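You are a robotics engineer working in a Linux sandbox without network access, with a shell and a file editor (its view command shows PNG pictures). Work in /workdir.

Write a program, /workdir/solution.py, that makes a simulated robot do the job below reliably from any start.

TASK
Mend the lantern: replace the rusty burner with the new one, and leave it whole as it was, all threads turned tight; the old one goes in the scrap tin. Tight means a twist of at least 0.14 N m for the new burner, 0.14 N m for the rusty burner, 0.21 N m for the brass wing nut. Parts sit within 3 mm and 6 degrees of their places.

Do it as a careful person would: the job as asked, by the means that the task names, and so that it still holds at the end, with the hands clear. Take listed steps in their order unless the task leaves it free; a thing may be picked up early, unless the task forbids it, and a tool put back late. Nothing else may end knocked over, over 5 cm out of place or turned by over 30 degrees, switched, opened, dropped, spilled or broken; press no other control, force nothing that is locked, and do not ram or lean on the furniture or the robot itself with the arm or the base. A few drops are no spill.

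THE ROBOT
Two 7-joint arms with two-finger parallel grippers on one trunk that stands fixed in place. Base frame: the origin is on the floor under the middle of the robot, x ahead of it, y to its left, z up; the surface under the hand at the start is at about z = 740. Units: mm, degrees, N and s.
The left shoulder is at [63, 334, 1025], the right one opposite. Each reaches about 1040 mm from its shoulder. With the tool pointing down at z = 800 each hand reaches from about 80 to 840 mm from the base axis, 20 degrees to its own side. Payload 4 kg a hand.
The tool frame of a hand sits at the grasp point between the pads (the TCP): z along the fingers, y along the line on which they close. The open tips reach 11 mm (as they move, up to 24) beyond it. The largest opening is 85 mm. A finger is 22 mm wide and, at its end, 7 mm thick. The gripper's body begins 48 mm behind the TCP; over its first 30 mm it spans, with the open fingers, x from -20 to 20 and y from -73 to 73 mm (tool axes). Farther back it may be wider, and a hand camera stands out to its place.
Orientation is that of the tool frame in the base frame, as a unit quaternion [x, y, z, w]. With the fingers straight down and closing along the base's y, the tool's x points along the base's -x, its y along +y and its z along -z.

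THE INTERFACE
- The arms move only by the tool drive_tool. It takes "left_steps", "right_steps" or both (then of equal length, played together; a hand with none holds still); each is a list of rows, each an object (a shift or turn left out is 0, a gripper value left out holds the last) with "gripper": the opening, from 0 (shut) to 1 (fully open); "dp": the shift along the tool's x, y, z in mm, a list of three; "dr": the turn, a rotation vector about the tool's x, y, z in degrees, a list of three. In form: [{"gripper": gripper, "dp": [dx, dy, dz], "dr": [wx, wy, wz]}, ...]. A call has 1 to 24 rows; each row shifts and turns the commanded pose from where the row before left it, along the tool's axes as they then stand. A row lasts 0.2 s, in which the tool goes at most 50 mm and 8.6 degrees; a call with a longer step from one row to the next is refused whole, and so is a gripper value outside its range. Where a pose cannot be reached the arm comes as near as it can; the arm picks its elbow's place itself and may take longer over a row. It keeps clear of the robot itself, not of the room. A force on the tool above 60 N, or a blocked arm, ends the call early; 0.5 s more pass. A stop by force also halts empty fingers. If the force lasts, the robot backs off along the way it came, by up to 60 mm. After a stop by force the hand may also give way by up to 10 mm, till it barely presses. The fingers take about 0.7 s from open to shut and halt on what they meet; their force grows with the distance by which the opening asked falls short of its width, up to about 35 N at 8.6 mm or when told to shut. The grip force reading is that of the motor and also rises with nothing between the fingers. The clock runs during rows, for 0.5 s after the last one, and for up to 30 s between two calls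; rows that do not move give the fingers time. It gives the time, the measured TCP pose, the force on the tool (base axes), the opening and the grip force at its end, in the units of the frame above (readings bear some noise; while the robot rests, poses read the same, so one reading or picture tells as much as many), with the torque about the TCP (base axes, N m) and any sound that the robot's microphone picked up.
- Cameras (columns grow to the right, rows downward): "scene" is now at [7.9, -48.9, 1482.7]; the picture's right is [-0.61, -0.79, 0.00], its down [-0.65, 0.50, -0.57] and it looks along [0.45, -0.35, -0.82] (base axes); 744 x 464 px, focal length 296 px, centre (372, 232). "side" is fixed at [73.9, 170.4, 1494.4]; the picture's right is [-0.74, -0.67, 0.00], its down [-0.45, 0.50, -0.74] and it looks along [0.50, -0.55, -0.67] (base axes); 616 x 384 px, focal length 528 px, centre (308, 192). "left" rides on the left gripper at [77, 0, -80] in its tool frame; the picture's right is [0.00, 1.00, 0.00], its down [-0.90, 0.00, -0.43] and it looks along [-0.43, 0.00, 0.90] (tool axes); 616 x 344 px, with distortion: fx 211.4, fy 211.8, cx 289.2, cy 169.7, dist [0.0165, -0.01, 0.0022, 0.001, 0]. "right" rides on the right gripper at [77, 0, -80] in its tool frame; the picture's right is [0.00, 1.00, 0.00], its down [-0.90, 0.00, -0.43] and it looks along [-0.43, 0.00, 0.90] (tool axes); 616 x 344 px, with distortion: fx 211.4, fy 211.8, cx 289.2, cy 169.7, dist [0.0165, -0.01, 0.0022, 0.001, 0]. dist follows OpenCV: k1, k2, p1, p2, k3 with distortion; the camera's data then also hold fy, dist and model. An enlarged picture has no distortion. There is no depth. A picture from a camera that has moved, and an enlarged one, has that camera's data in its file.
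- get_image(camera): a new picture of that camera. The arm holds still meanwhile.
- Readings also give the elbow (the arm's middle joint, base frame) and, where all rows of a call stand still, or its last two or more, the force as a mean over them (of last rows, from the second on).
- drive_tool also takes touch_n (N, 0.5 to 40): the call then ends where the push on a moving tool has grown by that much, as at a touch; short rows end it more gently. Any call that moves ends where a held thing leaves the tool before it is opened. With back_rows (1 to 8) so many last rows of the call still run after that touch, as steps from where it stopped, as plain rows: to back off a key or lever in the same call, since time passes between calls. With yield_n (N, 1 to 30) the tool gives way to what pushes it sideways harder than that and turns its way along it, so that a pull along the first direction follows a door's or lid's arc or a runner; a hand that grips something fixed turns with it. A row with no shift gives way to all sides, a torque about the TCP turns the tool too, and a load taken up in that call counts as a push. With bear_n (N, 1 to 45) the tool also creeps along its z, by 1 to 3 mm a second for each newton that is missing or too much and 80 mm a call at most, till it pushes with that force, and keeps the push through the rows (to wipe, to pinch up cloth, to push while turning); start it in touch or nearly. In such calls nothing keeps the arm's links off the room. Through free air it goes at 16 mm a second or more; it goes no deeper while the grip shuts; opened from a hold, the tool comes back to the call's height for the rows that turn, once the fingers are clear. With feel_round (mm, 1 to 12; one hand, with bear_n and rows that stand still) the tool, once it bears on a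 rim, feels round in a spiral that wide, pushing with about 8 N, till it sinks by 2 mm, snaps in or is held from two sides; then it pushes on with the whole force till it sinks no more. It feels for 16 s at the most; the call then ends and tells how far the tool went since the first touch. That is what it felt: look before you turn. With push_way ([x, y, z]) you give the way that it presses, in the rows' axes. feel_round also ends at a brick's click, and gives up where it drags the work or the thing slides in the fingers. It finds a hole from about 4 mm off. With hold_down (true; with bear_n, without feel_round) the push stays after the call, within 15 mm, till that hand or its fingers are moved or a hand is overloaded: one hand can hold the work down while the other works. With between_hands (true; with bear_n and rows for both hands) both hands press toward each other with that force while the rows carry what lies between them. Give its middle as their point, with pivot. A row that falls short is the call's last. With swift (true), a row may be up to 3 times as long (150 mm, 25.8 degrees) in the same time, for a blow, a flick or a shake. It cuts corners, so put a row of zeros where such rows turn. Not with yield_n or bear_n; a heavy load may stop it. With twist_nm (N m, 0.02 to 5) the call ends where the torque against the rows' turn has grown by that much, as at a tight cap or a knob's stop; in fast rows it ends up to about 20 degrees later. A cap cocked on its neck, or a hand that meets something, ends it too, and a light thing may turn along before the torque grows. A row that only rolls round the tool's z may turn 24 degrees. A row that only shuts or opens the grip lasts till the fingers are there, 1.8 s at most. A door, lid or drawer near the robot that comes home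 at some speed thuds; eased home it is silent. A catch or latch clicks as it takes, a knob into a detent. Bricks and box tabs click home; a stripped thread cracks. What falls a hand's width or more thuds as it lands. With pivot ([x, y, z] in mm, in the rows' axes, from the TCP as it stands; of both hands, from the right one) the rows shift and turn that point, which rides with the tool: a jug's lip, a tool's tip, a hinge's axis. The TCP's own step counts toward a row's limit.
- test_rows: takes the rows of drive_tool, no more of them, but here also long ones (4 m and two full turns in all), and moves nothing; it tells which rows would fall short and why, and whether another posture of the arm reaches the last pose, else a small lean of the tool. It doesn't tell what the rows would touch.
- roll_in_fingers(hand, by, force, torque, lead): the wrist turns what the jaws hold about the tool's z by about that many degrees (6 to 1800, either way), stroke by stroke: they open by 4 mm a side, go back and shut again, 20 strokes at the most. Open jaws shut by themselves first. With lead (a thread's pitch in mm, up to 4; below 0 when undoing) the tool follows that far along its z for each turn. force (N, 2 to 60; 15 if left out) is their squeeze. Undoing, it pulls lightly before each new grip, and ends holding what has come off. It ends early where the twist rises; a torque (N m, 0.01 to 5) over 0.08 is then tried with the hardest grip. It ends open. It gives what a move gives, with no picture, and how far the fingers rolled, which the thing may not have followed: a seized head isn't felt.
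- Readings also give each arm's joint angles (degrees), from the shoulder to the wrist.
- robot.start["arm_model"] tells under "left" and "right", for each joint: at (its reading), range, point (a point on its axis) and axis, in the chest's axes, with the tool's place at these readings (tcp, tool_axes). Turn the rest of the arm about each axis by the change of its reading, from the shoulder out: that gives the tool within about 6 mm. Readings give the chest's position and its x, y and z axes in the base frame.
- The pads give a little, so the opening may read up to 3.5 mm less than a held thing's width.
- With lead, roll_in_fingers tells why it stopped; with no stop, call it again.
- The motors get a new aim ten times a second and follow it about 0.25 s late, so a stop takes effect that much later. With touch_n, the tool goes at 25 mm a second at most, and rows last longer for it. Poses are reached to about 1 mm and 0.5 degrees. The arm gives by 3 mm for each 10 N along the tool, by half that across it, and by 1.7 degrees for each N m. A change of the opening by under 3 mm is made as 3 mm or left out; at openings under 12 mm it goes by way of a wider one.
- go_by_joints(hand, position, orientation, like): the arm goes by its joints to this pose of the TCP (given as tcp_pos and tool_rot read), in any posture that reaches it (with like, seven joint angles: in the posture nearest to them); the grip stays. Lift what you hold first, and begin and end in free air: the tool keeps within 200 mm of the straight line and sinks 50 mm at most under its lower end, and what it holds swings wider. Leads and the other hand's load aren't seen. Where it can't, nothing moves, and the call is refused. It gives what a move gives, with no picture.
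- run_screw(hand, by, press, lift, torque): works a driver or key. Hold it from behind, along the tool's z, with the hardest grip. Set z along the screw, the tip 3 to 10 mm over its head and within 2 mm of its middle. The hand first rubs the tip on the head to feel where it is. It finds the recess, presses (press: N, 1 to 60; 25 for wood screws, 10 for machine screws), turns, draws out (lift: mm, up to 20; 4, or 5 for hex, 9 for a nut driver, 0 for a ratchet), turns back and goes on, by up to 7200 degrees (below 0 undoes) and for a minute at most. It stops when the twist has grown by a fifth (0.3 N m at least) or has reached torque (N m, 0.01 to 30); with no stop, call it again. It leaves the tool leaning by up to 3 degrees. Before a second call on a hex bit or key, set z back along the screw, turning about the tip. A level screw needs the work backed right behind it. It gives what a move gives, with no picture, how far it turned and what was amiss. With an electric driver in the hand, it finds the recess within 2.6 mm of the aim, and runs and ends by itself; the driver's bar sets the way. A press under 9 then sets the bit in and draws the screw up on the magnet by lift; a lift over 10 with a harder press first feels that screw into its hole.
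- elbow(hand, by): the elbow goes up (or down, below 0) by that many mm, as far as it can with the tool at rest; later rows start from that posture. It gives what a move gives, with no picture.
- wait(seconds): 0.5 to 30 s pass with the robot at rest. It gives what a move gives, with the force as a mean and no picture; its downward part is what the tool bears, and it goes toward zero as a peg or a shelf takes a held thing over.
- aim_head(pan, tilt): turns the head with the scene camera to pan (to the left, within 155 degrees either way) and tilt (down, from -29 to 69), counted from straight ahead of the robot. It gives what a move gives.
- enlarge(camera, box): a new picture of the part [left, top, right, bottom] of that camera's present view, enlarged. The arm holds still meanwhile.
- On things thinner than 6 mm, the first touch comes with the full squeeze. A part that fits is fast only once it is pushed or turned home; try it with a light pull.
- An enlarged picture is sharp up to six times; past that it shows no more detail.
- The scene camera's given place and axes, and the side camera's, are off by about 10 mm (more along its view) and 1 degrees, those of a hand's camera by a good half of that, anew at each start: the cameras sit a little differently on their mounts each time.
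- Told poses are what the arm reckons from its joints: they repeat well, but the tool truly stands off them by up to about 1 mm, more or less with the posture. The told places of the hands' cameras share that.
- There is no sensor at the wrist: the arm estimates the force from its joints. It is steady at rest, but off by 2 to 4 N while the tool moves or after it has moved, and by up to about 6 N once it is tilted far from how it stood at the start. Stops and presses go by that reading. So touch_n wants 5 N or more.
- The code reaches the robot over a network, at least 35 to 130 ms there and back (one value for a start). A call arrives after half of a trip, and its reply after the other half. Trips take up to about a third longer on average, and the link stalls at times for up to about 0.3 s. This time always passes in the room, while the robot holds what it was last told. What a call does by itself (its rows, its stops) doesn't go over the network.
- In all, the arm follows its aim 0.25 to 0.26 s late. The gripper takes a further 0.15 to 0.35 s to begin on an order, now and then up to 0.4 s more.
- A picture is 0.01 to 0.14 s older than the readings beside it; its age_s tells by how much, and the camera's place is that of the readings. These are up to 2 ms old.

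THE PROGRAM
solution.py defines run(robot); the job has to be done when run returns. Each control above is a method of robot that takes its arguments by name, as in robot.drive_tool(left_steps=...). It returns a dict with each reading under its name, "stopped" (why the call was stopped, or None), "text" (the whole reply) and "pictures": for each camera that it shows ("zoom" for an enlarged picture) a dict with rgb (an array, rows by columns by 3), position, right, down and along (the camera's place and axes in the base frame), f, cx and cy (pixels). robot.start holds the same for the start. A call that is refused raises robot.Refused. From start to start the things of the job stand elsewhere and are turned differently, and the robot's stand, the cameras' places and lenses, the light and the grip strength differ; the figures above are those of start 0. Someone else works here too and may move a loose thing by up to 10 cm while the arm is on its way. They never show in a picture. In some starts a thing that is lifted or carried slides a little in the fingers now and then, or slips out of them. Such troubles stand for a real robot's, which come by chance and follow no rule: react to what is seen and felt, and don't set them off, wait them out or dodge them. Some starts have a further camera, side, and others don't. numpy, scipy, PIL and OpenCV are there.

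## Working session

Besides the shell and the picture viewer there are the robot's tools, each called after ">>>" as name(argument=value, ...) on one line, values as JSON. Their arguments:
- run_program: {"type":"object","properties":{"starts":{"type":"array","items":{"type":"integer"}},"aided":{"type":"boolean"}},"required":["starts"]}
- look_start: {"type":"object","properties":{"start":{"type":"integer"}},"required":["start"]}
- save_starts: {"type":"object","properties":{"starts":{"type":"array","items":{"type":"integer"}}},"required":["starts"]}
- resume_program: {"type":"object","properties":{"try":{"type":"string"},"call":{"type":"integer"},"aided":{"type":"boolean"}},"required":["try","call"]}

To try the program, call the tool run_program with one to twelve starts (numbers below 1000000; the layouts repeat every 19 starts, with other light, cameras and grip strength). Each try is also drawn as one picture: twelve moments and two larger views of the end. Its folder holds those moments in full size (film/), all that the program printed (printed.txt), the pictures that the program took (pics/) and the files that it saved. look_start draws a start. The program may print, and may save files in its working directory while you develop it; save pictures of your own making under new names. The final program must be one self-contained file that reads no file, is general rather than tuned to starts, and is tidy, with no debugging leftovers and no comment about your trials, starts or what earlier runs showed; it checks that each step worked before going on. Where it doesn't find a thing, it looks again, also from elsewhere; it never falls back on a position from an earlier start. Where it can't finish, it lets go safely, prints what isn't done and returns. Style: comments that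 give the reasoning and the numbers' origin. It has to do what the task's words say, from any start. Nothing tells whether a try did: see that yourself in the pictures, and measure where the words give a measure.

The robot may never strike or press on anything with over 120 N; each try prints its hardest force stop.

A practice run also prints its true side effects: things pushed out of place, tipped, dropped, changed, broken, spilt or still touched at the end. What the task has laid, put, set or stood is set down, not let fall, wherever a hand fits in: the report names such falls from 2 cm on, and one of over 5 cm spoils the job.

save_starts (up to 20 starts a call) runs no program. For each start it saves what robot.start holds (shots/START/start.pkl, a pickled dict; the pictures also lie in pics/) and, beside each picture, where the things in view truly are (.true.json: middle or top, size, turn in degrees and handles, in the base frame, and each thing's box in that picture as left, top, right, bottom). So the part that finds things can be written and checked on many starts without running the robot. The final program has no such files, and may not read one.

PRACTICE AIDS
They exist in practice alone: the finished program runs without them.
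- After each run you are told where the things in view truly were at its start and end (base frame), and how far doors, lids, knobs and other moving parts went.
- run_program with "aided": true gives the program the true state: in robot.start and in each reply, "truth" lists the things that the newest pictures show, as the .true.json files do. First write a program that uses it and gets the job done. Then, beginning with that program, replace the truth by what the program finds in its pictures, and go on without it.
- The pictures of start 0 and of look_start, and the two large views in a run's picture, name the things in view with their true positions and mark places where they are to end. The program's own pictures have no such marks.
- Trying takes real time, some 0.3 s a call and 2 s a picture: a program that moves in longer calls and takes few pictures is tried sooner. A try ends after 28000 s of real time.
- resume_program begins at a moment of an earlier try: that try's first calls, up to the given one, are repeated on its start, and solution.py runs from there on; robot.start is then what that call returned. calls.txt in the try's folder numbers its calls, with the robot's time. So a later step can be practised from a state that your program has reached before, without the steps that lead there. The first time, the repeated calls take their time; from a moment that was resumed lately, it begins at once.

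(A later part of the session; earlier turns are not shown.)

```bash
cd /workdir && cat src/c_3scene.py src/c_4eye.py
```

```text
# ---------------------------------------------------------------- what is where

@dataclass(frozen=True)
class Thread:
    pitch: float              # mm a turn
    run: float                # degrees from its mouth to tight
    low: float                # the wrist's strokes lie between these bearings, counted from the posts' line
    high: float
    lift: float               # how far the open fingers rise to swing back
    hold: float               # the left hand presses on the tank this far from its middle meanwhile

    def level(self, engaged):
        """How far over the seat the hand works at so many degrees screwed in.

        On a burner it stays at the mouth's height: any lower, its camera would sweep into the studs.
        """
        return self.pitch / 360 * (self.run - np.clip(engaged, 0, self.run) * (self.lift > 0))


@dataclass(frozen=True)
class Part:
    """Sizes in mm, heights from the part's own foot; measured in pictures and by the grip."""
    label: str
    shape: str
    radius: float
    height: float
    grip: float               # the TCP's height when it is gripped from above
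    pads: float               # the height at which the pads then bear
    width: float              # what the shut grip reads
    opening: float
    seat: tuple = (0, 0, 0)   # its foot in the lantern's axes: x along the posts, z from the bench
    hover: float = 0.0        # this far over its seat it hangs free
    spot: tuple = (0, 0)      # where it is best parked, from the place of work: no part is then carried over another
    thread: Thread = None

    @property
    def round(self):
        return self.shape in ("globe", "cup", "burner", "rusty")


@dataclass(frozen=True)
class Fall:
    """How a shape can lie on the bench when it has toppled, and where it is pinched to stand it up."""
    rests: list               # tilt about its x, and roll about its own axis: the sides of its hull that it is steady on
    pinch: float              # from its foot
    width: float              # along its x, there


WING_NUT = Thread(0.8, 2200, -30, 150, 23, 42)   # half turns, so that the fingers come down beside the wings again
BURNER = Thread(2.0, 920, -55, 52, 0, 47)        # farther round, the fingers would meet the posts
PARTS = {
    "near nut": Part("near wing nut", "nut", 16, 20, 26.5, 6, 13.4, 23, (-60, 0, 146), 21, (-170, 85), WING_NUT),
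    "far nut": Part("far wing nut", "nut", 16, 20, 26.5, 6, 13.4, 23, (60, 0, 146), 21, (-170, -10), WING_NUT),
    "hood": Part("hood", "hood", 31, 74, 49, 39.6, 36.7, 55, (0, 0, 136), 22, (-130, -360)),
    "globe": Part("globe", "globe", 28, 82, 56, 36, 55.9, 68, (0, 0, 61), 26, (-160, -230)),
    "cup": Part("globe cup", "cup", 27, 13, 24, 7, 53.5, 66, (0, 0, 59), 28, (-170, -120)),
    "rusty": Part("rusty burner", "rusty", 17, 38, 28, 10, 33.8, 42, (0, 0, 43), 16, (-80, -150), BURNER),
    "new": Part("new burner", "burner", 17, 38, 28, 10, 33.8, 42, (0, 0, 43), 16, (-80, -150), BURNER),
    "lantern": Part("lantern", "lantern", 72, 210, 187, 175.6, 36.7, 62),
    "tin": Part("scrap tin", "tin", 82, 35, 90, 0, 40, 60),                       # only looked at, from this height
}
NUTS = ("near nut", "far nut")
FALLS = {"nut": Fall([(180, 0), (117, 0), (90, 20), (90, -20)], 14.3, 29),
         "burner": Fall([(121, 0), (90, 0)], 7, 34), "rusty": Fall([(121, 0), (90, 0)], 7, 34),
         "hood": Fall([(114, 10), (114, -10)], 39.6, 37), "globe": Fall([(90, 0)], 36, 56), "cup": Fall([(180, 0), (93, 0)], 6, 54)}
STANDING = (0, 0)
TIN_FLOOR = 4.0
SLIDE = 12.0                  # how far a part can slide down between the pads with the grip reading the same


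def outline(name):
    """A thing as upright cylinders: x, y, radius and top, in its own axes."""
    if name == "lantern":
        return [(0, 0, 72, 30), (0, 0, 55, 40), (60, 0, 8, 159), (-60, 0, 8, 159)]
    if name == "hood":
        return [(0, 0, 31, 26), (0, 0, 19, 41), (0, 0, 15, 74)] + [(x, 0, 16, 10) for x in (-60, -40, 40, 60)]
    if name == "tin":                     # its walls, taken as thick outward, so that no grip goes round one
        return [(x, y, 8, 35) for x in range(-70, 71, 10) for y in range(-55, 56, 10) if abs(x) == 70 or abs(y) == 55]
    return [(0, 0, PARTS[name].radius, PARTS[name].height)]


def placed(cylinders, pose):
    cylinders = np.array(cylinders, float)
    tops = apply(pose, cylinders[:, [0, 1, 3]])
    return np.column_stack([tops[:, :2], cylinders[:, 2], tops[:, 2]])


def corners(name):
    """Points all over a thing, in its own axes."""
    return np.unique(np.vstack([solid.grid.reshape(-1, 3) for solid in SHAPES[PARTS[name].shape]]).round(1), axis=0)


def lying(name, tilt, roll):
    """A thing's pose over the middle of the patch of bench that it covers."""
    turn = frame(turn=(tilt, 0, 0)) @ frame(turn=(0, 0, roll))
    points = apply(turn, corners(name))
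    low, high = points.min(axis=0), points.max(axis=0)
    return shifted(turn, *-(low + high)[:2] / 2, -low[2])


def gaps(points, cylinders):
    """Level and upright gaps between each point and each cylinder."""
    level = np.hypot(points[:, None, 0] - cylinders[:, 0], points[:, None, 1] - cylinders[:, 1]) - cylinders[:, 2]
    return level, points[:, None, 2] - cylinders[:, 3]


class Scene:
    """The two hands, and where each thing is believed to be: on the bench, on the lantern or in the right hand."""

    def __init__(self, robot):
        link = Link(robot)
        self.left, self.right = Hand(link, "left"), Hand(link, "right")
        self.at = {}                      # poses on the bench
        self.fitted = {name: frame(PARTS[name].seat) for name in (*NUTS, "hood", "globe", "cup", "rusty")}
        self.load, self.in_hand = None, None          # the part in the right hand, and its pose in the tool's axes
        self.hold = None                  # the left hand's pose while it holds the lantern down

    @property
    def posts(self):
        return heading_of(self.at["lantern"])

    @property
    def sag(self):
        """How far the load may hang below where it is believed to be. A narrower grip has caught it again higher up."""
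        part = PARTS[self.load]
        return SLIDE + (part.height - part.pads) * (part.width - self.right.width > 2.5)

    def pose_of(self, name):
        if name == self.load:
            return self.right.pose @ self.in_hand
        return self.pose_of("lantern") @ self.fitted[name] if name in self.fitted else self.at[name]

    def seat_of(self, name):
        return self.at["lantern"] @ frame(PARTS[name].seat)

    def in_tin(self, points, margin=0.0):
        local = apply(np.linalg.inv(self.at["tin"]), points)
        return np.all(abs(local[..., :2]) < np.add((62, 47), margin), axis=-1)

    def floors(self, points):
        """How far over these points of the bench a fallen part may rest: in the tin, on the tank, on the hood's strap."""
        low = TIN_FLOOR * self.in_tin(points) if "tin" in self.at else np.zeros(points.shape[:-1])
        if "lantern" not in self.at:
            return [low]
        radius = np.linalg.norm(points - self.at["lantern"][:3, 3], axis=-1)
        low = low + np.interp(radius, [20, 50, 68, 72], [41, 37, 24, 0])
        return [low, np.where(radius < 80, 146, low)] if "globe" in self.fitted else [low]

    def forget(self, name):
        self.at.pop(name, None)
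        self.fitted.pop(name, None)

    def members(self, name):
        """What counts as the thing in a picture. The hood and the nuts hide the lantern's posts and stand in for them."""
        return [name] + [other for other in ("hood", *NUTS) if name == "lantern" and other in self.fitted]

    def shape_of(self, name):
        return SHAPES[PARTS[name].shape] + [solid for other in self.members(name)[1:]
                                            for solid in posed(SHAPES[PARTS[other].shape], self.fitted[other])]

    def solids(self, but):
        """All that may hide the thing named from the right hand's camera, except that hand itself."""
        names = {*self.at, self.load} - {None}
        names = (names | set(self.fitted) if "lantern" in names else names) - set(self.members(but))
        forearm = lathe("dark", (0, -450), (70, -450), (70, -75), (0, -75), sides=12)
        return posed([*fingers(self.left.width), forearm], self.left.pose) \
            + [solid for name in sorted(names) for solid in posed(SHAPES[PARTS[name].shape], self.pose_of(name))]

    def leeway(self, points, but=None):
        """How near these points come to any known thing."""
        return np.min(np.maximum(*gaps(points, self.obstacles(but))), initial=99)

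    def obstacles(self, but=None):
        names = [name for name in self.at if name != but]
        if "lantern" in names:
            names += [name for name in self.fitted if name != but]
        found = [placed(outline(name), self.pose_of(name)) for name in names]
        if self.hold is not None:         # the upper side of the leaning left hand, from its tips to its wrist
            found.append(placed([(-11, 0, 12, 14), (-14, 0, 22, -12), (-16, 0, 35, -36), (-54, 0, 45, -85),
                                 (-54, 0, 55, -125), (-55, 0, 55, -200), (-70, 0, 70, -300)], self.hold))
        return np.vstack(found) if found else np.zeros((0, 4))


# ---------------------------------------------------------------- the eye

# The patch that each shape makes on the bench: its colours, radius and height.
PATCHES = {"lantern": (["blue"], 62, 30), "hood": (["blue"], 27, 15), "tin": (["red"], 48, 20),
           "globe": (["glass", "steel"], 24, 35), "cup": (["glass", "steel"], 24, 6),
           "burner": (["brass"], 15, 15), "rusty": (["rust"], 15, 15), "nut": (["brass"], 8, 9)}
# An outline in its true place rates 0.45 or more and 0.3 at most beside it, so 0.35 tells which; but for these.
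LEAST = {"globe": 0.29, "cup": 0.31, "lantern": 0.42}
CELL = 3.0                    # the map of the bench covers all that the right arm can reach
MAP = np.stack(np.meshgrid(np.arange(100, 1000, CELL), np.arange(-900, 400, CELL), BENCH, indexing="ij"), -1)[:, :, 0]


def camera_pose(picture):
    pose = frame(picture["position"])
    pose[:3, :3] = Rotation.from_matrix(np.column_stack([picture[key] for key in ("right", "down", "along")])).as_matrix()
    return pose


def disc(radius):
    return cv2.getStructuringElement(cv2.MORPH_ELLIPSE, (2 * round(radius / CELL) + 1,) * 2)


def within(values, radius):
    """For each cell of the map, the sum of the values within a radius."""
    return cv2.filter2D(values.astype(np.float32), -1, disc(radius).astype(np.float32))


def clearance(cells):
    """For each cell of the map, how far it is to the nearest one that isn't among these."""
    return CELL * ndimage.distance_transform_edt(np.pad(cells, 1))[1:-1, 1:-1]


def mapped(view, mask, height=0.0):
    """A picture's mask on the map: what each cell shows at that height."""
    cells = MAP + np.multiply.outer(height, UP)
    pixels = view.project(cells)
    columns, rows = np.int32(pixels.round().clip(0, view.size - 1)).transpose(2, 0, 1)
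    return mask[rows, columns] & view.shows(pixels) & (view.local(cells)[..., 2] > 30)


def all_ways(name, pose, span=90):
    """The pose at headings up to `span` either way; the lantern, the hood, the nuts and the tin repeat by half turns."""
    return [spun(pose, turn) for turn in ([0] if PARTS[name].round else range(-span, span + 1, 6 if name in NUTS else 15))]


class Eye:
    """The right hand's camera. It sees a held part and its seat from one place, so its errors cancel."""

    def __init__(self, scene):
        self.scene, self.hand = scene, scene.right
        self.lens = self.hand.link.robot.start["pictures"]["right"]
        self.told = between(self.hand.pose, camera_pose(self.lens))
        self.mount = self.told            # the camera's pose in the tool's axes
        self.wood = np.zeros(2)           # the bench's tint
        self.bare = self.clear = None     # maps: where bare bench shows, and how far round each cell

    def look(self, solids=(), margin=6.0):
        """An enlarged picture of the place of these solids, or of all that is in sight."""
        size = np.array(self.lens["rgb"].shape[1::-1])
        low, high = np.zeros(2), size
        if solids:
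            local = apply(np.linalg.inv(self.hand.pose @ self.mount), np.vstack([s.grid.reshape(-1, 3) for s in solids]))
            depth = np.maximum(local[:, 2:], 20)
            pixels = self.lens["f"] * local[:, :2] / depth + (self.lens["cx"], self.lens["cy"])
            slack = 5 + self.lens["f"] * margin / depth
            low, high = np.clip((pixels - slack).min(axis=0), 0, size - 20), np.clip((pixels + slack).max(axis=0), 20, size)
        picture = self.hand.link.call("enlarge", camera="right", box=[int(v) for v in (*low, *high)])["pictures"]["zoom"]
        tool = camera_pose(picture) @ np.linalg.inv(self.told)      # the camera's axes are told more finely than the
        tool[:3, 3] = self.hand.pose[:3, 3]                         # tool's, but the moves go by the tool's position
        return View(picture, tool, self.hand.width)

    def ready(self, views, name):
        """Brings pictures up to date with the camera's mount and with the known things that may hide the one named."""
        screens = self.scene.solids(but=name)
        for view in views:
            view.pose, view.screens = view.tool @ self.mount, screens + posed(fingers(view.opening), view.tool)
        return views

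    # ------------------------------------------------------------ the bench as a whole

    def map_bench(self, views):
        """Bare bench is what shows as wood in any picture. A cell that no picture shows is like the nearest shown one."""
        self.ready(views, None)
        middle = MAP[(abs(MAP[..., 0] - 520) < 200) & (abs(MAP[..., 1] + 250) < 400)]
        tints = [view.tint[tuple(np.int32(pixels[view.shows(pixels)]).T[::-1])]
                 for view in views for pixels in [view.project(middle)]]
        self.wood = np.median(np.vstack(tints), axis=0)
        bare = np.any([mapped(view, np.linalg.norm(view.tint - self.wood, axis=2) < 0.085) for view in views], axis=0)
        shown = bare | np.any([mapped(view, view.unscreened(8)) for view in views], axis=0)
        bare = bare[tuple(ndimage.distance_transform_edt(~shown, return_distances=False, return_indices=True))]
        self.bare = cv2.morphologyEx(np.uint8(bare), cv2.MORPH_CLOSE, disc(9))      # shuts the joints between the planks
        broad = CELL * ndimage.distance_transform_edt(clearance(self.bare) < 90) <= 90      # drops wood-coloured floor
        self.clear = clearance(broad)

    def room(self, points):
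        """How far the bench is bare round each point, the job's own things aside."""
        cells = np.clip(np.round((points[..., :2] - MAP[0, 0, :2]) / CELL), 0, np.array(MAP.shape[:2]) - 1)
        return self.clear[tuple(cells.astype(int).T)]

    def lone(self, pose):
        """Whether a place is on free bench, or is at least a small island in it: not among other people's things."""
        ring = pose[:2, 3] + 55 * np.array([toward(angle) for angle in range(0, 360, 30)])
        return self.room(pose[:2, 3]) > 15 or self.room(ring).min() > 0

    def shun(self, point):
        """Marks a place where something unseen was in the way."""
        self.clear = np.minimum(self.clear, np.linalg.norm(MAP[..., :2] - point, axis=2))

    def likeness(self, views, shape, floor):
        """A map of how much the pictures show of the shape's colour and size on this floor, with bench round it."""
        colours, radius, height = PATCHES[shape]
        seen = hits = 0
        for view in views:                # a part can also lie on the blue lantern or in the red tin
            hit = view.coloured(colours, self.wood) & view.unscreened(2, but={"blue", "red"} - set(colours))
            seen = seen + mapped(view, hit | view.unscreened(2), floor + height)
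            hits = hits + mapped(view, hit, floor + height)

        def ring(values, inner, outer):
            return within(values, outer) - within(values, inner)

        worth = within(hits, radius) / (within(seen, radius) + 0.3 * disc(radius).sum())
        worth -= ring(hits, 1.5 * radius, 2.5 * radius) / (ring(seen, 1.5 * radius, 2.5 * radius) + 1)
        return worth * (2 * ring(self.bare, radius + 15, radius + 45) > ring(np.ones_like(self.bare), radius + 15, radius + 45))

    def candidates(self, views, name):
        """Rough poses at which a thing may stand, the likeliest first. From afar only large things show an outline."""
        shape, floors = PARTS[name].shape, self.scene.floors(MAP)
        worth = np.array([self.likeness(self.ready(views, name), shape, floor) for floor in floors])
        if shape == "rusty":              # the tin's own rust would pass for it
            worth[:, self.scene.in_tin(MAP, 15)] = 0
        for _ in range(3):
            best = np.unravel_index(worth.argmax(), worth.shape)
            if worth[best] < 0.2:
                return
            place = MAP[best[1:]]
            worth[:, np.linalg.norm(MAP - place, axis=2) < 2 * PATCHES[shape][1] + 20] = 0
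            pose = upright(place, z=BENCH + floors[best[0]][best[1:]])
            if name in ("lantern", "tin"):
                fits = [align(view, self.scene.shape_of(name), all_ways(name, upright(place)), (12, 12, 0, 0, 0, 3))
                        for view in views if view.shows(view.project(place))]
                pose = max(fits, key=lambda fit: fit[1], default=[pose])[0]
            yield pose

    def calibrate(self, views):
        """Fits the lantern's pose and the camera's mount together. Tells whether all pictures then agree.

        The mount is told only to about 5 mm and half a degree. Its error turns with the wrist and the lantern
        doesn't, which tells the two apart.
        """
        solids, lantern = self.scene.shape_of("lantern"), self.scene.at["lantern"]
        for leeway in (12, 7):            # each picture alone sees the lantern shifted by the mount's error
            fits = [between(lantern, align(view, solids, [lantern], (leeway, leeway, 0, 0, 0, 2))[0])
                    for view in self.ready(views, "lantern")]
            shifts = [lantern[:3, :3] @ fit[:3, 3] @ view.pose[:3, :3] for fit, view in zip(fits, views)]
            lantern = lantern @ frame(np.mean([fit[:3, 3] for fit in fits], axis=0), np.mean([turn_of(f) for f in fits], axis=0))
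            self.mount = self.mount @ frame(-np.mean(shifts, axis=0))
        spread, total = np.array([50, 50, 0, 0, 0, 20, 4, 4, 4, 0.3, 0.3, 0.3]), np.zeros(12)
        total[6:9] = between(self.told, self.mount)[:3, 3]
        for reach in (10, 8, 8, 6, 6, 4, 4, 3, 3, 2, 2, 2):
            rates, found = [], []
            for view in self.ready(views, "lantern"):
                points, across = view.contour(posed(solids, lantern))
                if len(points) < 12:
                    return False
                rates.append(np.hstack([view.rates(points, across, lantern), -view.rates(points, across, view.pose)]))
                found.append(view.misses(points, across, reach))
            step = solve_step(np.vstack(rates), *np.hstack(found), reach, spread, total)
            total += step
            lantern, self.mount = lantern @ frame(step[:3], step[3:6]), self.mount @ frame(step[6:9], step[9:])
        self.scene.at["lantern"] = lantern
        if min(agreement(*pair) for pair in found) < 0.4:
            self.mount = self.told
            return False
        return True

    # ------------------------------------------------------------ one thing from close by

    def fit(self, name, solids, guesses, spread, view=None, least=None):
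        """The pose of the solids near one of the guesses, or None if they aren't there."""
        view = view or self.look(posed(solids, guesses[len(guesses) // 2]), 4 + 2.5 * spread[0] + 3 * (len(guesses) > 1))
        pose, rating = align(*self.ready([view], name), solids, guesses, spread)
        return pose if rating > (least or LEAST.get(name, 0.35)) else None

    def on_bench(self, name, rough=False):
        """Measures a thing that stands on the bench. Tells whether it is there."""
        pose, part = self.scene.at[name], PARTS[name]
        guesses = all_ways(name, pose, 90 if rough or name in NUTS else 15)
        leeway = 6 if rough else 3
        pose = self.fit(name, self.scene.shape_of(name), guesses, (leeway, leeway, 0, 0, 0, 0 if part.round else 3))
        if pose is not None:
            self.scene.at[name] = pose
        return pose is not None

    def at_rest(self, name, *places):
        """The place and the rest of a thing that stands or lies near one of these places, in a list that is else empty."""
        part, shape = PARTS[name], self.scene.shape_of(name)
        rests = FALLS[part.shape].rests if part.shape in FALLS else []
        view = self.look([solid for place in places for solid in posed(shape, place)], 20 + part.height / 3 * bool(rests))
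        guesses = [guess for place in places for guess in all_ways(name, place)]
        pose, rating = align(*self.ready([view], name), shape, guesses, (6, 6, 0, 0, 0, 0 if part.round else 3))
        fits = [(rating + 0.03, pose, STANDING)]        # in doubt it stands
        for rest in rests:
            guesses = [spun(place, turn) for place in places for turn in range(0, 360, 10)]
            pose, rating = align(view, posed(shape, lying(name, *rest)), guesses, (6, 6, 0, 0, 0, 3))
            fits.append((rating, pose, rest))
        rating, pose, rest = max(fits, key=lambda fit: fit[0])
        return [(pose, rest)] if rating > LEAST.get(name, 0.35) + 0.03 else []

    def on_lantern(self, name):
        """Measures a part that sits on the lantern. Tells whether it is there."""
        scene, part = self.scene, PARTS[name]
        seat = scene.seat_of(name)
        spread = (1.2, 1.2, 2.5 if part.thread else 0, 0, 0, 0 if part.round else 3)
        pose = self.fit(name, SHAPES[part.shape], all_ways(name, seat) if part.shape == "nut" else [seat], spread)
        if pose is not None:
            scene.fitted[name] = between(scene.at["lantern"], pose)
        return pose is not None

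    def seat(self, name):
        """Where a held part has to go, measured from where the hand now is: the arm's error differs with its posture."""
        scene = self.scene
        lantern = self.fit("lantern", scene.shape_of("lantern"), [scene.at["lantern"]], (1, 1, 0, 0, 0, 0.2))
        if lantern is not None:
            scene.at["lantern"] = lantern
        seat = scene.seat_of(name)
        if name == "globe":               # the cup has 1 mm of play, and the hood wants the globe in the middle
            seat[:2, 3] = (seat[:2, 3] + scene.pose_of("cup")[:2, 3]) / 2
        elif name in NUTS:
            stud = posed([STUD], frame((0, 0, -PARTS[name].seat[2])))
            stud = self.fit("lantern", stud, [seat], (0.6, 0.6, 0, 0, 0, 0), least=0.31)
            seat = seat if stud is None else stud
        return seat

    def in_hand(self):
        """Measures the held part, which can slide between the pads and swing about them. Tells whether it is seen."""
        scene, name = self.scene, self.scene.load
        part = PARTS[name]
        pads = frame((0, 0, part.pads))
        solids, believed = posed(SHAPES[part.shape], np.linalg.inv(pads)), self.hand.pose @ scene.in_hand @ pads
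        view = self.look(posed(solids, believed) + posed(solids, shifted(believed, dz=-SLIDE)), 7)
        guesses = [shifted(view.tool @ scene.in_hand @ pads, dz=-slide) @ frame((0, y, 0))
                   for slide in (0, SLIDE / 2, SLIDE) for y in (0, -0.7, 0.7)]
        turns = {"hood": (4, 1.5, 1), "nut": (0, 0.3, 8)}.get(part.shape, (0.3, 0.3, 0))
        pose = self.fit(name, solids, guesses, (0.8, 0.4, 2.5, *turns), view)
        if pose is not None:
            scene.in_hand = between(view.tool, pose) @ np.linalg.inv(pads)
        return pose is not None

    def cup_rises(self, height):
        """Whether the cup is seen about this high over its seat, rather than on it."""
        cup = self.scene.pose_of("cup")
        view = self.ready([self.look(posed(SHAPES["cup"], shifted(cup, dz=height / 2)), 10)], "cup")[0]
        low, high = (align(view, SHAPES["cup"], [shifted(cup, dz=z)], (0.7, 0.7, z / 7, 0, 0, 0))[1] for z in (0, height))
        return high > low
```

```bash
cd /workdir && cat src/c_2fit.py; cat dev/log.py; cat dev/lg.sh; cat tmp/v.py
```

```text
def fingers(opening):
    """The gripper's own fingers and palm in the tool's axes, a little oversize: they hide things from its camera."""
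    half, tip = opening / 2 - 0.5, tip_depth(opening)
    sections = [(0.01, half, half + 0.02, tip), (11.8, half, half + 9, tip), (11.8, half, half + 15, tip - 8),
                (11.8, half, half + 16, tip - 24), (15, half, half + 26, tip - 38), (20, 0.6 * half, half + 36, tip - 52),
                (20, 0.3 * half, 0.6 * half + 48, tip - 75), (0.01, 40, 40.02, tip - 75)]
    finger = Solid(np.array([[(x, inner, z), (x, outer, z), (-x, outer, z), (-x, inner, z)]
                             for x, inner, outer, z in sections]), "dark")
    return [*both_ends(finger), slab("dark", oblong(21, 40), 30).moved(frame((0, 0, -78)))]


# ---------------------------------------------------------------- finding shapes in pictures

# Colours as (log red/green, log blue/green), counted from the bench's wood, which takes out the camera's cast.
TINTS = {"wood": (0, 0), "blue": (-0.45, 0.45), "steel": (-0.19, 0.21), "glass": (-0.17, 0.06),
         "brass": (0.05, -0.45), "rust": (0.2, 0), "red": (0.45, 0.04)}


class View:
    """One picture of a hand's camera, with that hand's pose and opening."""

    def __init__(self, picture, tool, opening):
        self.tool, self.opening = tool, opening
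        self.pose = None                  # the camera's: x to the right, y down, z ahead
        self.screens = []                 # solids that hide things
        self.f, self.centre = picture["f"], np.array([picture["cx"], picture["cy"]]) - 0.5
        rgb = cv2.GaussianBlur(picture["rgb"].astype(np.float32), (0, 0), 1.0)
        self.size = np.array(rgb.shape[1::-1])
        self.tint = np.log((rgb[..., ::2] + 6) / (rgb[..., 1:2] + 6))
        round_about = cv2.GaussianBlur(rgb, (0, 0), 4) + 12
        light = np.linalg.norm(round_about, axis=2, keepdims=True)
        hue = round_about / light
        self.slopes = []
        for axis in (1, 0):               # shadows and wood grain change only the brightness, so that counts less
            slope = np.gradient(rgb, axis=axis)
            self.slopes.append((slope - 0.7 * hue * np.sum(slope * hue, axis=2, keepdims=True)) / light)

    def local(self, points):
        return (points - self.pose[:3, 3]) @ self.pose[:3, :3]

    def project(self, points):
        local = self.local(points)
        return self.centre + self.f * local[..., :2] / np.maximum(local[..., 2:], 1)

    def shows(self, pixels):
        return np.all((pixels >= 4) & (pixels < self.size - 4), axis=-1)

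    def coloured(self, colours, wood):
        """The pixels that are nearest to one of these colours."""
        nearest = np.argmin([np.sum((self.tint - wood - tint) ** 2, axis=2) for tint in TINTS.values()], axis=0)
        return np.isin(nearest, [list(TINTS).index(colour) for colour in colours])

    def unscreened(self, margin, but=()):
        """The pixels at least `margin` pixels clear of the screens, each taken as convex, but for those of some colours."""
        mask = np.zeros(self.size[::-1], np.uint8)
        for solid in self.screens:
            points = solid.grid.reshape(-1, 3)
            points = points[self.local(points)[:, 2] > 10]
            if len(points) and solid.colour not in but:
                cv2.fillConvexPoly(mask, cv2.convexHull(np.int32(self.project(points).round())), 1)
        return cv2.dilate(mask, np.ones((2 * margin + 1,) * 2)) == 0

    def hidden(self, points, solids):
        """Which points lie behind a face: as a mix of its corners they have no share below 0, and over 1 in all."""
        eye = self.pose[:3, 3]
        rays = (points - eye).astype(np.float32)
        rays *= 1 - 0.6 / np.linalg.norm(rays, axis=1, keepdims=True)       # a face does not hide its own edge
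        result = np.zeros(len(points), bool)
        for solid in solids:
            if solid.colour not in ("glass", "hole"):
                corners = solid.faces - eye
                corners = corners[(np.sum(corners[:, 0] * solid.normals, axis=1) < 0) & (abs(np.linalg.det(corners)) > 0.1)]
                shares = rays @ np.linalg.inv(corners).astype(np.float32).transpose(2, 1, 0)
                result |= np.any((shares.min(axis=0) >= 0) & (shares.sum(axis=0) > 1), axis=1)
        return result

    def contour(self, solids, spacing=4.0):
        """Points in sight on the solids' outlines and creases, each with the picture's direction across it."""
        ends = []
        for solid in solids:
            facing = np.einsum("ijk,ik->ij", solid.sides, self.pose[:3, 3] - solid.edges[:, 0]) > 0
            ends.append(solid.edges[(facing[:, 0] != facing[:, 1]) | (solid.sharp & facing[:, 0])])
        ends = np.vstack(ends)
        ends = ends[np.all(self.local(ends)[..., 2] > 15, axis=1) & (np.linalg.norm(ends[:, 1] - ends[:, 0], axis=1) > 0.2)]
        runs = np.diff(self.project(ends), axis=1)[:, 0]
        lengths = np.linalg.norm(runs, axis=1) + 1e-9
        marks, total = np.arange(spacing / 2, lengths.sum(), spacing), np.cumsum(lengths)
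        which = np.searchsorted(total, marks)
        share = ((total[which] - marks) / lengths[which])[:, None]
        points = ends[which, 0] * share + ends[which, 1] * (1 - share)
        across = runs[which][:, ::-1] * (1, -1) / lengths[which, None]
        keep = self.shows(self.project(points))
        keep[keep] = ~self.hidden(points[keep], [*solids, *self.screens])
        return points[keep], across[keep]

    def strength(self, pixels, across):
        """How much of an edge, from 0 to 1, runs through each pixel; 0.02 a pixel is about the faintest real one."""
        x, y = (pixels[..., i].astype(np.float32) for i in (0, 1))
        across = across.astype(np.float32)
        slope = sum(cv2.remap(self.slopes[i], x, y, cv2.INTER_LINEAR) * across[..., i, None] for i in (0, 1))
        slope = np.linalg.norm(slope, axis=-1)
        return slope / (slope + 0.02)

    def misses(self, points, across, reach):
        """How far across each contour point the best edge near it lies, in pixels, and its strength."""
        steps = np.arange(-reach - 1, reach + 1.1, 0.5)
        found = self.strength(self.project(points)[:, None] + steps[:, None] * across[:, None], across[:, None])
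        before, here, after = found[:, :-2], found[:, 1:-1], found[:, 2:]
        worth = here * (here > before) * (here >= after) * np.exp(-0.5 * (steps[1:-1] / reach) ** 2)
        best = np.arange(len(points)), worth.argmax(axis=1)
        bend = np.minimum(before[best] + after[best] - 2 * here[best], -1e-6)
        offset = np.clip((before[best] - after[best]) / (4 * bend), -0.25, 0.25)
        return steps[1:-1][best[1]] + offset, here[best] * (worth[best] > 0)

    def rates(self, points, across, axes):
        """Pixels across the contour for each mm along, and each degree about, the three axes of a pose."""
        local = self.local(points)
        depth = local[:, 2:]
        pull = np.hstack([across, -np.sum(across * local[:, :2], axis=1, keepdims=True) / depth]) * self.f / depth
        pull = pull @ self.pose[:3, :3].T
        return np.hstack([pull @ axes[:3, :3], np.radians(np.cross(points - axes[:3, 3], pull) @ axes[:3, :3])])


def agreement(misses, strengths):
    """From 0 to 1: how much of a contour lies on edges. Bare wood gives about 0.1."""
    return float(np.sum(strengths * np.exp(-0.5 * (misses / 1.2) ** 2)) / (len(misses) + 10))


def solve_step(rates, misses, strengths, reach, spread, so_far):
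    """The step that best takes up the misses; strays count little, and `spread` holds the total near 0."""
    prior = 4 / np.maximum(spread, 1e-4) ** 2         # neighbours err together, as if each were good to 2 pixels
    step, weights = np.zeros(len(spread)), strengths ** 2
    for _ in range(5):
        step = np.linalg.solve((rates.T * weights) @ rates + np.diag(prior), (rates.T * weights) @ misses - prior * so_far)
        weights = strengths ** 2 / (1 + ((misses - rates @ step) / (0.3 * reach + 0.2)) ** 2) ** 2
    return step


def rough_step(view, solids, pose, spread):
    """Tries a grid of shifts and turns, 3 pixels apart, in the three freest ways. Returns the best and its worth."""
    points, across = view.contour(posed(solids, pose))
    if len(points) < 12:
        return np.zeros(6), 0.0
    points, across = (values[::1 + len(values) // 220] for values in (points, across))
    counts = np.minimum(2.5 * spread * np.percentile(abs(view.rates(points, across, pose)), 92, axis=0) // 3, 12)
    counts[np.argsort(counts)[:3]] = 0
    ways = [np.linspace(-2.5, 2.5, int(2 * count + 1)) * (count > 0) for count in counts]
    grid = np.stack(np.meshgrid(*ways), axis=-1).reshape(-1, 6)
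    steps = grid * spread
    turns = Rotation.from_rotvec(steps[:, 3:], degrees=True).as_matrix()
    moved = apply(np.linalg.inv(pose), points) @ turns.transpose(0, 2, 1) + steps[:, None, :3]
    worth = view.strength(view.project(apply(pose, moved)), across[None]).mean(axis=1) - 0.003 * np.sum(grid ** 2, axis=1)
    return steps[worth.argmax()], worth.max()


def align(view, solids, guesses, spread):
    """Fits a pose near one of the guesses, and rates it from 0 to 1.

    `spread` tells how far off a guess may be, along and about its own axes (0: not at all).
    """
    spread = np.array(spread, float)
    (total, _), guess = max(((rough_step(view, solids, guess, spread), guess) for guess in guesses), key=lambda r: r[0][1])
    for reach in (5, 4, 3, 2, 2):
        pose = guess @ frame(total[:3], total[3:])
        points, across = view.contour(posed(solids, pose))
        if len(points) < 12:
            return guess, 0.0
        misses, strengths = view.misses(points, across, reach)
        total = total + solve_step(view.rates(points, across, pose), misses, strengths, reach, spread, total)
    return guess @ frame(total[:3], total[3:]), agreement(misses, strengths)


import pickle, traceback, sys
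LOG = open('log.txt', 'w')
SHOTS = []
_count = [0]
_call = Link.call
JOB = [None]
_truth = [[]]
_TN = {"nut": "wing nut", "hood": "lantern hood", "globe": "glass globe", "cup": "globe cup", "rusty": "rusty burner",
       "burner": "new burner", "lantern": "lantern tank", "tin": "scrap tin"}
_SKIP = ("persist", "_trouble", 'play', 'move', 'rise', 'roll', 'move_part', 'run', '_run', '<module>', '<lambda>', '<genexpr>', '_logged', '_fit', 'look', 'fit')


def _f(v, n=1):
    return ' '.join('%.*f' % (n, x) for x in v)


def _where(depth=3):
    f = sys._getframe(1)
    where = []
    while f is not None:
        if f.f_code.co_name not in _SKIP and 'self' in f.f_locals:
            where.append(f.f_code.co_name)
        f = f.f_back
    return '/'.join(reversed(where[:depth]))


def _state(job):
    more = {k: copy.deepcopy(getattr(job, k)) for k in ('home', 'held_at', 'engaged', 'work') if hasattr(job, k)}
    more.update({'eye.' + k: getattr(job.eye, k) for k in ('told', 'wood', 'bare', 'clear')})
    more['eye.lens'] = {k: v for k, v in job.eye.lens.items() if k != 'rgb'}
    more['size'] = job.eye.lens['rgb'].shape
    return dict(at={a: b.copy() for a, b in job.at.items() if b is not None}, fitted={a: b.copy() for a, b in job.fitted.items()},
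                load=job.load, in_hand=job.in_hand, hold=job.hold, mount=job.eye.mount, more=more)


_rng, _drops = [None], []


def _drop(self, name, k):
    """Practice only: lets the load fall at a random row."""
    job = JOB[0]
    rows = k.get('right_steps')
    if not (INJECT and job and rows and job.load and job.right.holding) or any('gripper' in r for r in rows) or 'bear_n' in k:
        return None
    if _rng[0] is None:
        _rng[0] = np.random.default_rng(int(self.robot.start['pictures']['right']['rgb'].sum()) + SEED)
    p, odds = job.right.aim, []
    for r in rows:
        p = p @ frame(r.get('dp', (0, 0, 0)), r.get('dr', (0, 0, 0)))
        near = 'lantern' in job.at and WEIGHT.get('from', 6) < apart(p, job.at['lantern']) < 130
        odds.append(INJECT * WEIGHT.get(PARTS[job.load].shape, 1) * (WEIGHT.get('near', 1) if near else 1) * (_drops.count(job.load) < 2))
    hits = np.flatnonzero(_rng[0].random(len(rows)) < odds)
    if not len(hits) or 'tend' in _where(9):
        return None
    i = int(hits[0])
    _drops.append(job.load)
    rows = copy.deepcopy(rows[:i + 1])
    rows[max(0, i - 2)]['gripper'] = min(1, (job.right.width + 9) / 85)
    _call(self, name, **dict(k, right_steps=rows))
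    reply = _call(self, name, right_steps=[{'gripper': 0.0}])
    _count[0] += 1
    reply['stopped'] = 'the held thing left the tool'
    print('DROP', _count[0] + 1, job.load, _where(4), _f(reply['right_tcp_pos'], 0))
    return reply


def _logged(self, name, **k):
    reply = _drop(self, name, k) or _call(self, name, **k)
    _count[0] += 1
    where = _where()
    o, job = self.last, JOB[0]
    truth = [t for t in reply.get('truth', []) if 'centre' in t]
    if name in ('enlarge', 'get_image'):
        _truth[0] = reply.get('truth', [])
        pic = list(reply['pictures'].values())[0]
        SHOTS.append(dict(call=_count[0], where=where, args=k, cam={a: b for a, b in pic.items() if a != 'rgb'}, truth=reply.get('truth'),
                          last={a: b for a, b in o.items() if a.startswith(('left', 'right', 't')) and a not in ('text', 'truth')}, fits=[], **_state(job)))
        LOG.write('%d %s PIC\n' % (_count[0], where))
        return reply
    h = 'left' if 'left_steps' in k or k.get('hand') == 'left' else 'right'
    T = frame(o[h + '_tcp_pos'], Rotation.from_quat(o[h + '_tool_rot']).as_rotvec(degrees=True))
    near = sorted(truth, key=lambda t: length(np.subtract(t['centre'], T[:3, 3] - (0, 0, 25))))[:1] + [t for t in truth if 'tank' in t['name']]
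    extra = [l[:100] for l in reply['text'].split('\n') if l and not l.startswith(('left', 'right', 'chest', 'head', 't:'))]
    LOG.write('%d t%.0f %s %s%s [%s] b%.0f F[%s] Tz%.2f w%.1f J%.0f,%.0f,%.0f,%.0f e%s L%.0f %s %s\n' % (
        _count[0], o['t'], where, h[0].upper(), len(k.get(h + '_steps', [])) or name, _f(T[:3, 3]), heading_of(T), _f(o[h + '_wrist_force'], 0), o[h + '_wrist_torque'][2],
        o[h + '_width'], o[h + '_joint angles'][2], *o[h + '_joint angles'][4:], '%.0f,%.0f' % tuple(o[h + '_elbow'][1:]), o['left_wrist_force'][2],
        ' '.join('|%s %s y%g t%g' % (t['name'].split()[-1], _f(t['centre'], 0), t['yaw'], t['tilt']) for t in near), extra or ''))
    return reply


Link.call = _logged
_init = Job.__init__


def _init_logged(self, robot):
    _init(self, robot)
    JOB[0] = self


Job.__init__ = _init_logged
_align = align


def align(view, solids, guesses, spread):
    pose, rating = _align(view, solids, guesses, spread)
    f = sys._getframe(1)
    name = next((g.f_locals['name'] for g in (f, f.f_back) if isinstance(g.f_locals.get('name'), str)), None)
    c = [t for t in _truth[0] if name and _TN[PARTS[name].shape] in t['name']]
    c.sort(key=lambda t: length(np.subtract(t.get('centre', t.get('top'))[:2], pose[:2, 3])))
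    e = ''
    if c:
        t = c[0]
        e = 'err %s h%.1f (t%g z%g)' % (_f(pose[:2, 3] - t.get('centre', t.get('top'))[:2]), wrap(heading_of(pose) - t['yaw'], 180), t.get('tilt', 0), t.get('foot_top_z', [0])[0])
    d = between(guesses[len(guesses) // 2], pose)
    LOG.write('   # fit %s %s r%.2f at [%s] d[%s | %s] %s\n' % (_where(2), name, rating, _f(pose[:3, 3]), _f(d[:3, 3]), _f(turn_of(d)), e))
    if SHOTS: SHOTS[-1]['fits'].append((name, pose, rating, _where(1), guesses, spread))
    return pose, rating


def _trouble(self, *a):
    Exception.__init__(self, *a)
    LOG.write('   # TROUBLE %s: %s\n' % (_where(), a))
    print('!', _count[0], a[0])


Stuck.__init__ = _trouble
_run = run


def run(robot):
    try:
        _run(robot)
    except Exception as e:
        LOG.write(traceback.format_exc())
        print('EXC', repr(e)[:200], 'at call', _count[0])
    finally:
        if JOB[0]: LOG.write('mount %s %s\n' % (_f(between(JOB[0].eye.told, JOB[0].eye.mount)[:3, 3]), _f(turn_of(between(JOB[0].eye.told, JOB[0].eye.mount)), 2)))
        LOG.close()
        pickle.dump(SHOTS, open('shots.pkl', 'wb'))
#!/bin/bash
# lg.sh run from to [width]
awk -v a=$2 -v b=$3 '{ if ($1 ~ /^[0-9]+$/) c=$1; if (c>=a && c<=b) print }' /workdir/runs/$1/log.txt | grep -v " PIC$" | sed 's/|tank [^|\[]*|tank/|tank/; s/stopped in row \([0-9]*\) (right hand): /stop\1 /; s/the force on the tool changed by as much as was asked.*/touch/' | cut -c1-${4:-190}
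import sys
exec(open('/workdir/dev/data.py').read())
ims=[]
for a in sys.argv[1:]:
    run,call=a.split(':')
    shots=load('runs/'+run)
    d=min([d for d in shots if d['call']>=int(call)],key=lambda d:d['call'])
    im=cv2.imread(d['file'])
    cv2.putText(im,'%s %d %s'%(run,d['call'],d['where'][-30:]),(4,14),0,0.5,(0,255,255),1)
    ims.append(im)
    print(run,d['call'],[(t['name'].split()[-1],[round(x) for x in t['centre']],t['tilt']) for t in d['truth'] or [] if 'centre' in t and t['tilt']>3])
mont(ims,'tmp/a.png',3,520)
```

```bash
cd /workdir && dev/lg.sh 057_start85 299 345 220 | cut -c1-230; tail -5 runs/057_start85/printed.txt | cut -c1-400
```

```text
300 t577 pick_up/lift_elbow Relbow [575.9 -399.0 814.3] b0 F[1 1 0] Tz0.10 w45.5 J-6,6,49,4 e-393,1331 L31 |burner 575 -400 763 y-21 t0 |tank 542 -144 820 y165 t0 
301 t578 pick_up/travel R3 [575.9 -400.0 814.1] b0 F[0 0 0] Tz0.08 w49.7 J-6,6,48,4 e-394,1331 L31 |burner 575 -400 763 y-21 t0 |tank 542 -144 820 y165 t0 
   # fit confirm/on_bench rusty r0.49 at [576.0 -399.4 744.0] d[0.2 0.0 0.0 | -0.0 0.0 -0.0] err 1.0 0.6 h21.5 (t0 z744)
303 t579 pick_up/close_on R1 [575.9 -399.8 813.3] b0 F[0 1 0] Tz0.07 w49.7 J-6,6,48,4 e-394,1331 L31 |burner 575 -400 763 y-21 t0 |tank 542 -144 820 y165 t0 
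304 t582 pick_up/close_on R9 [576.1 -399.2 771.6] b0 F[-0 0 0] Tz0.00 w49.7 J-6,6,43,3 e-395,1310 L31 |tin 575 -400 757 y-90 t0 |tank 542 -144 820 y165 t0 
305 t583 pick_up/close_on/shut R1 [576.3 -399.2 772.0] b0 F[1 1 2] Tz0.03 w33.7 J-6,6,43,3 e-396,1310 L31 |tin 575 -400 757 y-90 t0 |tank 542 -144 820 y165 t0 
306 t584 pick_up R4 [576.2 -399.2 787.7] b0 F[0 0 -0] Tz-0.06 w33.7 J-6,6,45,3 e-394,1319 L31 |tin 575 -400 757 y-90 t0 |tank 542 -144 820 y165 t0 
307 t586 rise_to R4 [576.2 -398.8 870.2] b0 F[0 1 -1] Tz-0.20 w33.7 J-7,5,56,4 e-388,1354 L31 |burner 575 -399 861 y-21 t0 |tank 542 -144 820 y165 t0 
308 t587 travel R2 [597.9 -436.5 869.6] b-15 F[2 0 -1] Tz0.04 w33.7 J-2,2,60,-5 e-397,1338 L32 |burner 597 -437 860 y-36 t0 |tank 542 -144 820 y165 t0 
309 t588  R2 [597.5 -436.7 819.3] b-15 F[1 1 0] Tz0.14 w33.7 J-2,2,53,-5 e-401,1319 L31 |burner 596 -437 810 y-36 t0 |tank 542 -144 820 y165 t0 
310 t589 open R1 [598.0 -436.8 819.8] b-15 F[1 1 0] Tz0.13 w60.8 J-2,2,53,-5 e-401,1319 L31 |burner 597 -437 763 y-35 t0 |tank 542 -144 820 y165 t0 
311 t590 rise_to R4 [597.2 -436.7 909.3] b-15 F[1 0 0] Tz-0.03 w60.8 J-2,2,65,-5 e-393,1352 L32 |burner 597 -437 763 y-35 t0 |tank 542 -144 820 y165 t0 
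313 t592 search/sightings/rise_to R2 [598.1 -436.7 939.8] b-15 F[-0 -0 -0] Tz-0.02 w60.8 J-2,1,70,-4 e-391,1359 L31 |burner 597 -437 763 y-35 t0 |tank 542 -144 820 y165 t0 
314 t593 search/sightings/travel R1 [598.2 -436.6 939.5] b-15 F[1 1 0] Tz-0.13 w85.1 J-2,1,70,-4 e-391,1359 L31 |burner 597 -437 763 y-35 t0 |tank 542 -144 820 y165 t0 
316 t595 search/sightings/travel R5 [574.8 -398.9 833.9] b0 F[-0 -0 1] Tz-0.06 w85.1 J-5,4,51,4 e-388,1340 L31 |tin 575 -400 757 y-90 t0 |tank 542 -144 820 y165 t0 
   # fit sightings/at_rest rusty r0.48 at [597.3 -436.8 744.0] d[37.9 6.8 0.0 | -0.0 -0.0 0.0] err 0.3 0.2 h-55.2 (t0 z744)
   # fit sightings/at_rest rusty r0.29 at [597.1 -435.6 744.0] d[36.6 6.5 0.0 | -0.0 -0.0 9.4] err 0.1 1.4 h-45.7 (t0 z744)
   # fit sightings/at_rest rusty r0.26 at [605.4 -440.2 744.0] d[41.3 14.9 0.0 | -0.0 -0.0 8.8] err 8.4 -3.2 h-46.3 (t0 z744)
318 t605 tend/release_hold/rise_to R6 [575.3 -398.9 979.9] b-0 F[-1 0 -0] Tz-0.09 w85.1 J-6,3,73,5 e-378,1382 L31 |burner 597 -437 763 y-35 t0 |tank 542 -144 820 y165 t0 
319 t606 tend/release_hold/ease_off L2 [531.3 -81.8 797.7] b98 F[2 -3 21] Tz0.21 w0.0 J-20,-106,40,-10 e304,1231 L21 |tank 542 -144 820 y165 t0 
320 t607 tend/release_hold/ease_off L2 [530.4 -80.8 797.7] b99 F[3 -4 10] Tz0.27 w0.0 J-20,-105,39,-11 e303,1234 L10 |tank 542 -144 820 y165 t0 
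321 t608 tend/release_hold/ease_off L2 [527.7 -78.0 797.1] b100 F[1 -3 0] Tz-0.08 w0.0 J-20,-105,38,-12 e303,1238 L0 |tank 542 -144 820 y165 t0 
322 t609 tend/release_hold/ease_off L1 [528.3 -78.1 802.7] b100 F[1 -1 -1] Tz-0.26 w0.0 J-20,-104,38,-13 e304,1242 L-1 |tank 542 -144 820 y165 t0 
323 t611 search/tend/release_hold L8 [510.2 20.0 902.2] b100 F[1 -2 -1] Tz-0.05 w0.0 J-19,-86,44,-29 e369,1334 L-1 |tank 542 -144 820 y165 t0 
324 t613 search/tend/release_hold L8 [428.7 260.0 1079.2] b100 F[-0 -2 -1] Tz0.03 w0.0 J34,-5,80,-104 e292,1440 L-1 |bracket 510 342 802 y-90 t0 |tank 542 -144 820 y165 t0 
325 t614 tend/release_hold/lift_elbow Lelbow [428.7 259.9 1079.2] b100 F[-0 -2 -0] Tz0.05 w0.0 J34,-5,80,-104 e292,1440 L-0 |bracket 510 342 802 y-90 t0 |tank 542 -144 820 y165 t0 
326 t617 tend/fetch/travel R4 [597.7 -435.8 903.2] b0 F[0 0 0] Tz0.09 w58.3 J-6,5,64,8 e-404,1350 L0 |burner 597 -437 763 y-35 t0 |tank 542 -144 820 y165 t0 
327 t622 search/tend/fetch R24 [597.3 -436.4 807.3] b0 F[0 0 2] Tz-0.02 w58.3 J-6,5,51,7 e-412,1314 L-0 |burner 597 -437 763 y-35 t0 |tank 542 -144 820 y165 t0 
328 t625 search/tend/fetch R11 [596.4 -437.0 763.7] b0 F[2 1 1] Tz0.02 w58.3 J-5,6,46,7 e-416,1292 L0 |burner 597 -437 763 y-35 t0 |tank 542 -144 820 y165 t0 
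329 t626 search/tend/fetch R2 [597.0 -436.8 768.1] b0 F[0 1 1] Tz-0.04 w58.3 J-5,6,46,7 e-415,1295 L0 |burner 597 -437 763 y-35 t0 |tank 542 -144 820 y165 t0 
330 t631 tend/fetch/shut R1 [597.2 -437.6 768.7] b-0 F[-1 0 3] Tz-0.01 w36.4 J-5,6,46,7 e-415,1295 L0 |burner 596 -437 763 y-37 t0 |tank 542 -144 820 y165 t0 
331 t635 search/tend/fetch R17 [597.3 -437.2 903.0] b-0 F[0 0 -1] Tz-0.04 w36.4 J-6,4,64,8 e-403,1350 L0 |burner 596 -436 897 y-38 t0 |tank 542 -144 820 y165 t0 
332 t636 tend/fetch/travel R2 [597.4 -452.2 850.6] b-3 F[0 1 0] Tz-0.03 w36.4 J-5,4,57,6 e-412,1331 L0 |burner 596 -451 845 y-41 t1 |tank 542 -144 820 y165 t0 
333 t638 tend/fetch/travel R6 [600.3 -570.7 822.5] b-30 F[-1 1 -0] Tz0.02 w36.4 J2,-2,60,-4 e-461,1293 L-0 |burner 600 -570 817 y-68 t1 |tank 542 -144 820 y165 t0 
334 t644 tend/fetch/lay_down R24 [600.3 -570.5 774.5] b-30 F[-0 2 0] Tz-0.03 w36.4 J2,-2,54,-4 e-468,1271 L-0 |burner 599 -569 769 y-70 t1 |tank 542 -144 820 y165 t0 
335 t646 tend/fetch/lay_down R9 [600.1 -570.5 768.6] b-30 F[0 -0 0] Tz-0.02 w36.4 J2,-2,53,-4 e-468,1269 L0 |burner 599 -569 763 y-70 t1 |tank 542 -144 820 y165 t0 ['stop8 touch
336 t647 lay_down/let_go/open R1 [600.1 -570.5 768.6] b-30 F[1 -0 0] Tz-0.02 w52.4 J2,-2,53,-4 e-468,1269 L-0 |burner 599 -569 763 y-70 t0 |tank 542 -144 820 y165 t0 
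337 t649 search/sightings/rise_to R7 [600.3 -570.6 939.9] b-30 F[1 1 -0] Tz-0.09 w52.4 J3,-2,75,-4 e-446,1331 L-0 |burner 599 -569 763 y-70 t0 |tank 542 -144 820 y165 t0 
338 t650 search/sightings/travel R1 [600.3 -570.6 939.8] b-30 F[1 0 0] Tz-0.08 w85.1 J3,-2,75,-4 e-446,1331 L-0 |burner 599 -569 763 y-70 t0 |tank 542 -144 820 y165 t0 
340 t652 search/sightings/travel R5 [630.3 -551.6 829.8] b-45 F[-0 0 1] Tz0.04 w85.1 J6,-5,64,-20 e-441,1281 L-1 |burner 599 -569 763 y-70 t0 |tank 542 -144 820 y165 t0 
   # fit sightings/at_rest rusty r0.20 at [622.1 -566.1 740.0] d[-8.9 -14.1 0.0 | 0.0 -0.0 0.0] err 23.1 2.9 h70.0 (t0 z744)
   # fit sightings/at_rest rusty r0.27 at [636.9 -568.9 740.0] d[-5.9 16.9 -0.0 | 0.0 -0.0 -120.3] err 37.9 0.1 h-50.3 (t0 z744)
   # fit sightings/at_rest rusty r0.23 at [633.4 -559.0 740.0] d[-2.4 7.0 -0.0 | -0.0 -0.0 69.4] err 34.4 10.0 h-40.6 (t0 z744)
342 t656 search/sightings/travel R3 [613.3 -501.3 863.9] b-30 F[1 1 1] Tz0.01 w85.1 J3,-2,63,-11 e-418,1318 L-1 |tin 604 -520 757 y-120 t0 |tank 542 -144 820 y165 t0 
343 t657 sightings/travel/lift_elbow Relbow [613.2 -501.3 864.0] b-30 F[1 1 1] Tz0.01 w85.1 J3,-2,63,-11 e-418,1318 L-1 |tin 604 -520 757 y-120 t0 |tank 542 -144 820 y165 t0 
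344 t658 search/sightings/travel R3 [584.9 -425.1 864.3] b-8 F[0 0 1] Tz-0.07 w85.1 J-3,2,57,1 e-392,1346 L-1 |tin 604 -520 757 y-120 t0 |tank 542 -144 820 y165 t0 
345 t659 sightings/travel/lift_elbow Relbow [585.0 -425.3 863.9] b-8 F[0 1 2] Tz0.02 w85.1 J-3,2,57,1 e-393,1346 L-1 |tin 604 -520 757 y-120 t0 |tank 542 -144 820 y165 t0 
0 ([575.0, -400.0, 763.0], -21.0, 0) -> ([575.0, -400.0, 763.0], -21.0, 0) ([575.0, -400.0, 757.0], -90.0, 0) calls 276 299
! 719 the rusty burner is not to be found
EXC Stuck('the rusty burner is not to be found') at call 719
```

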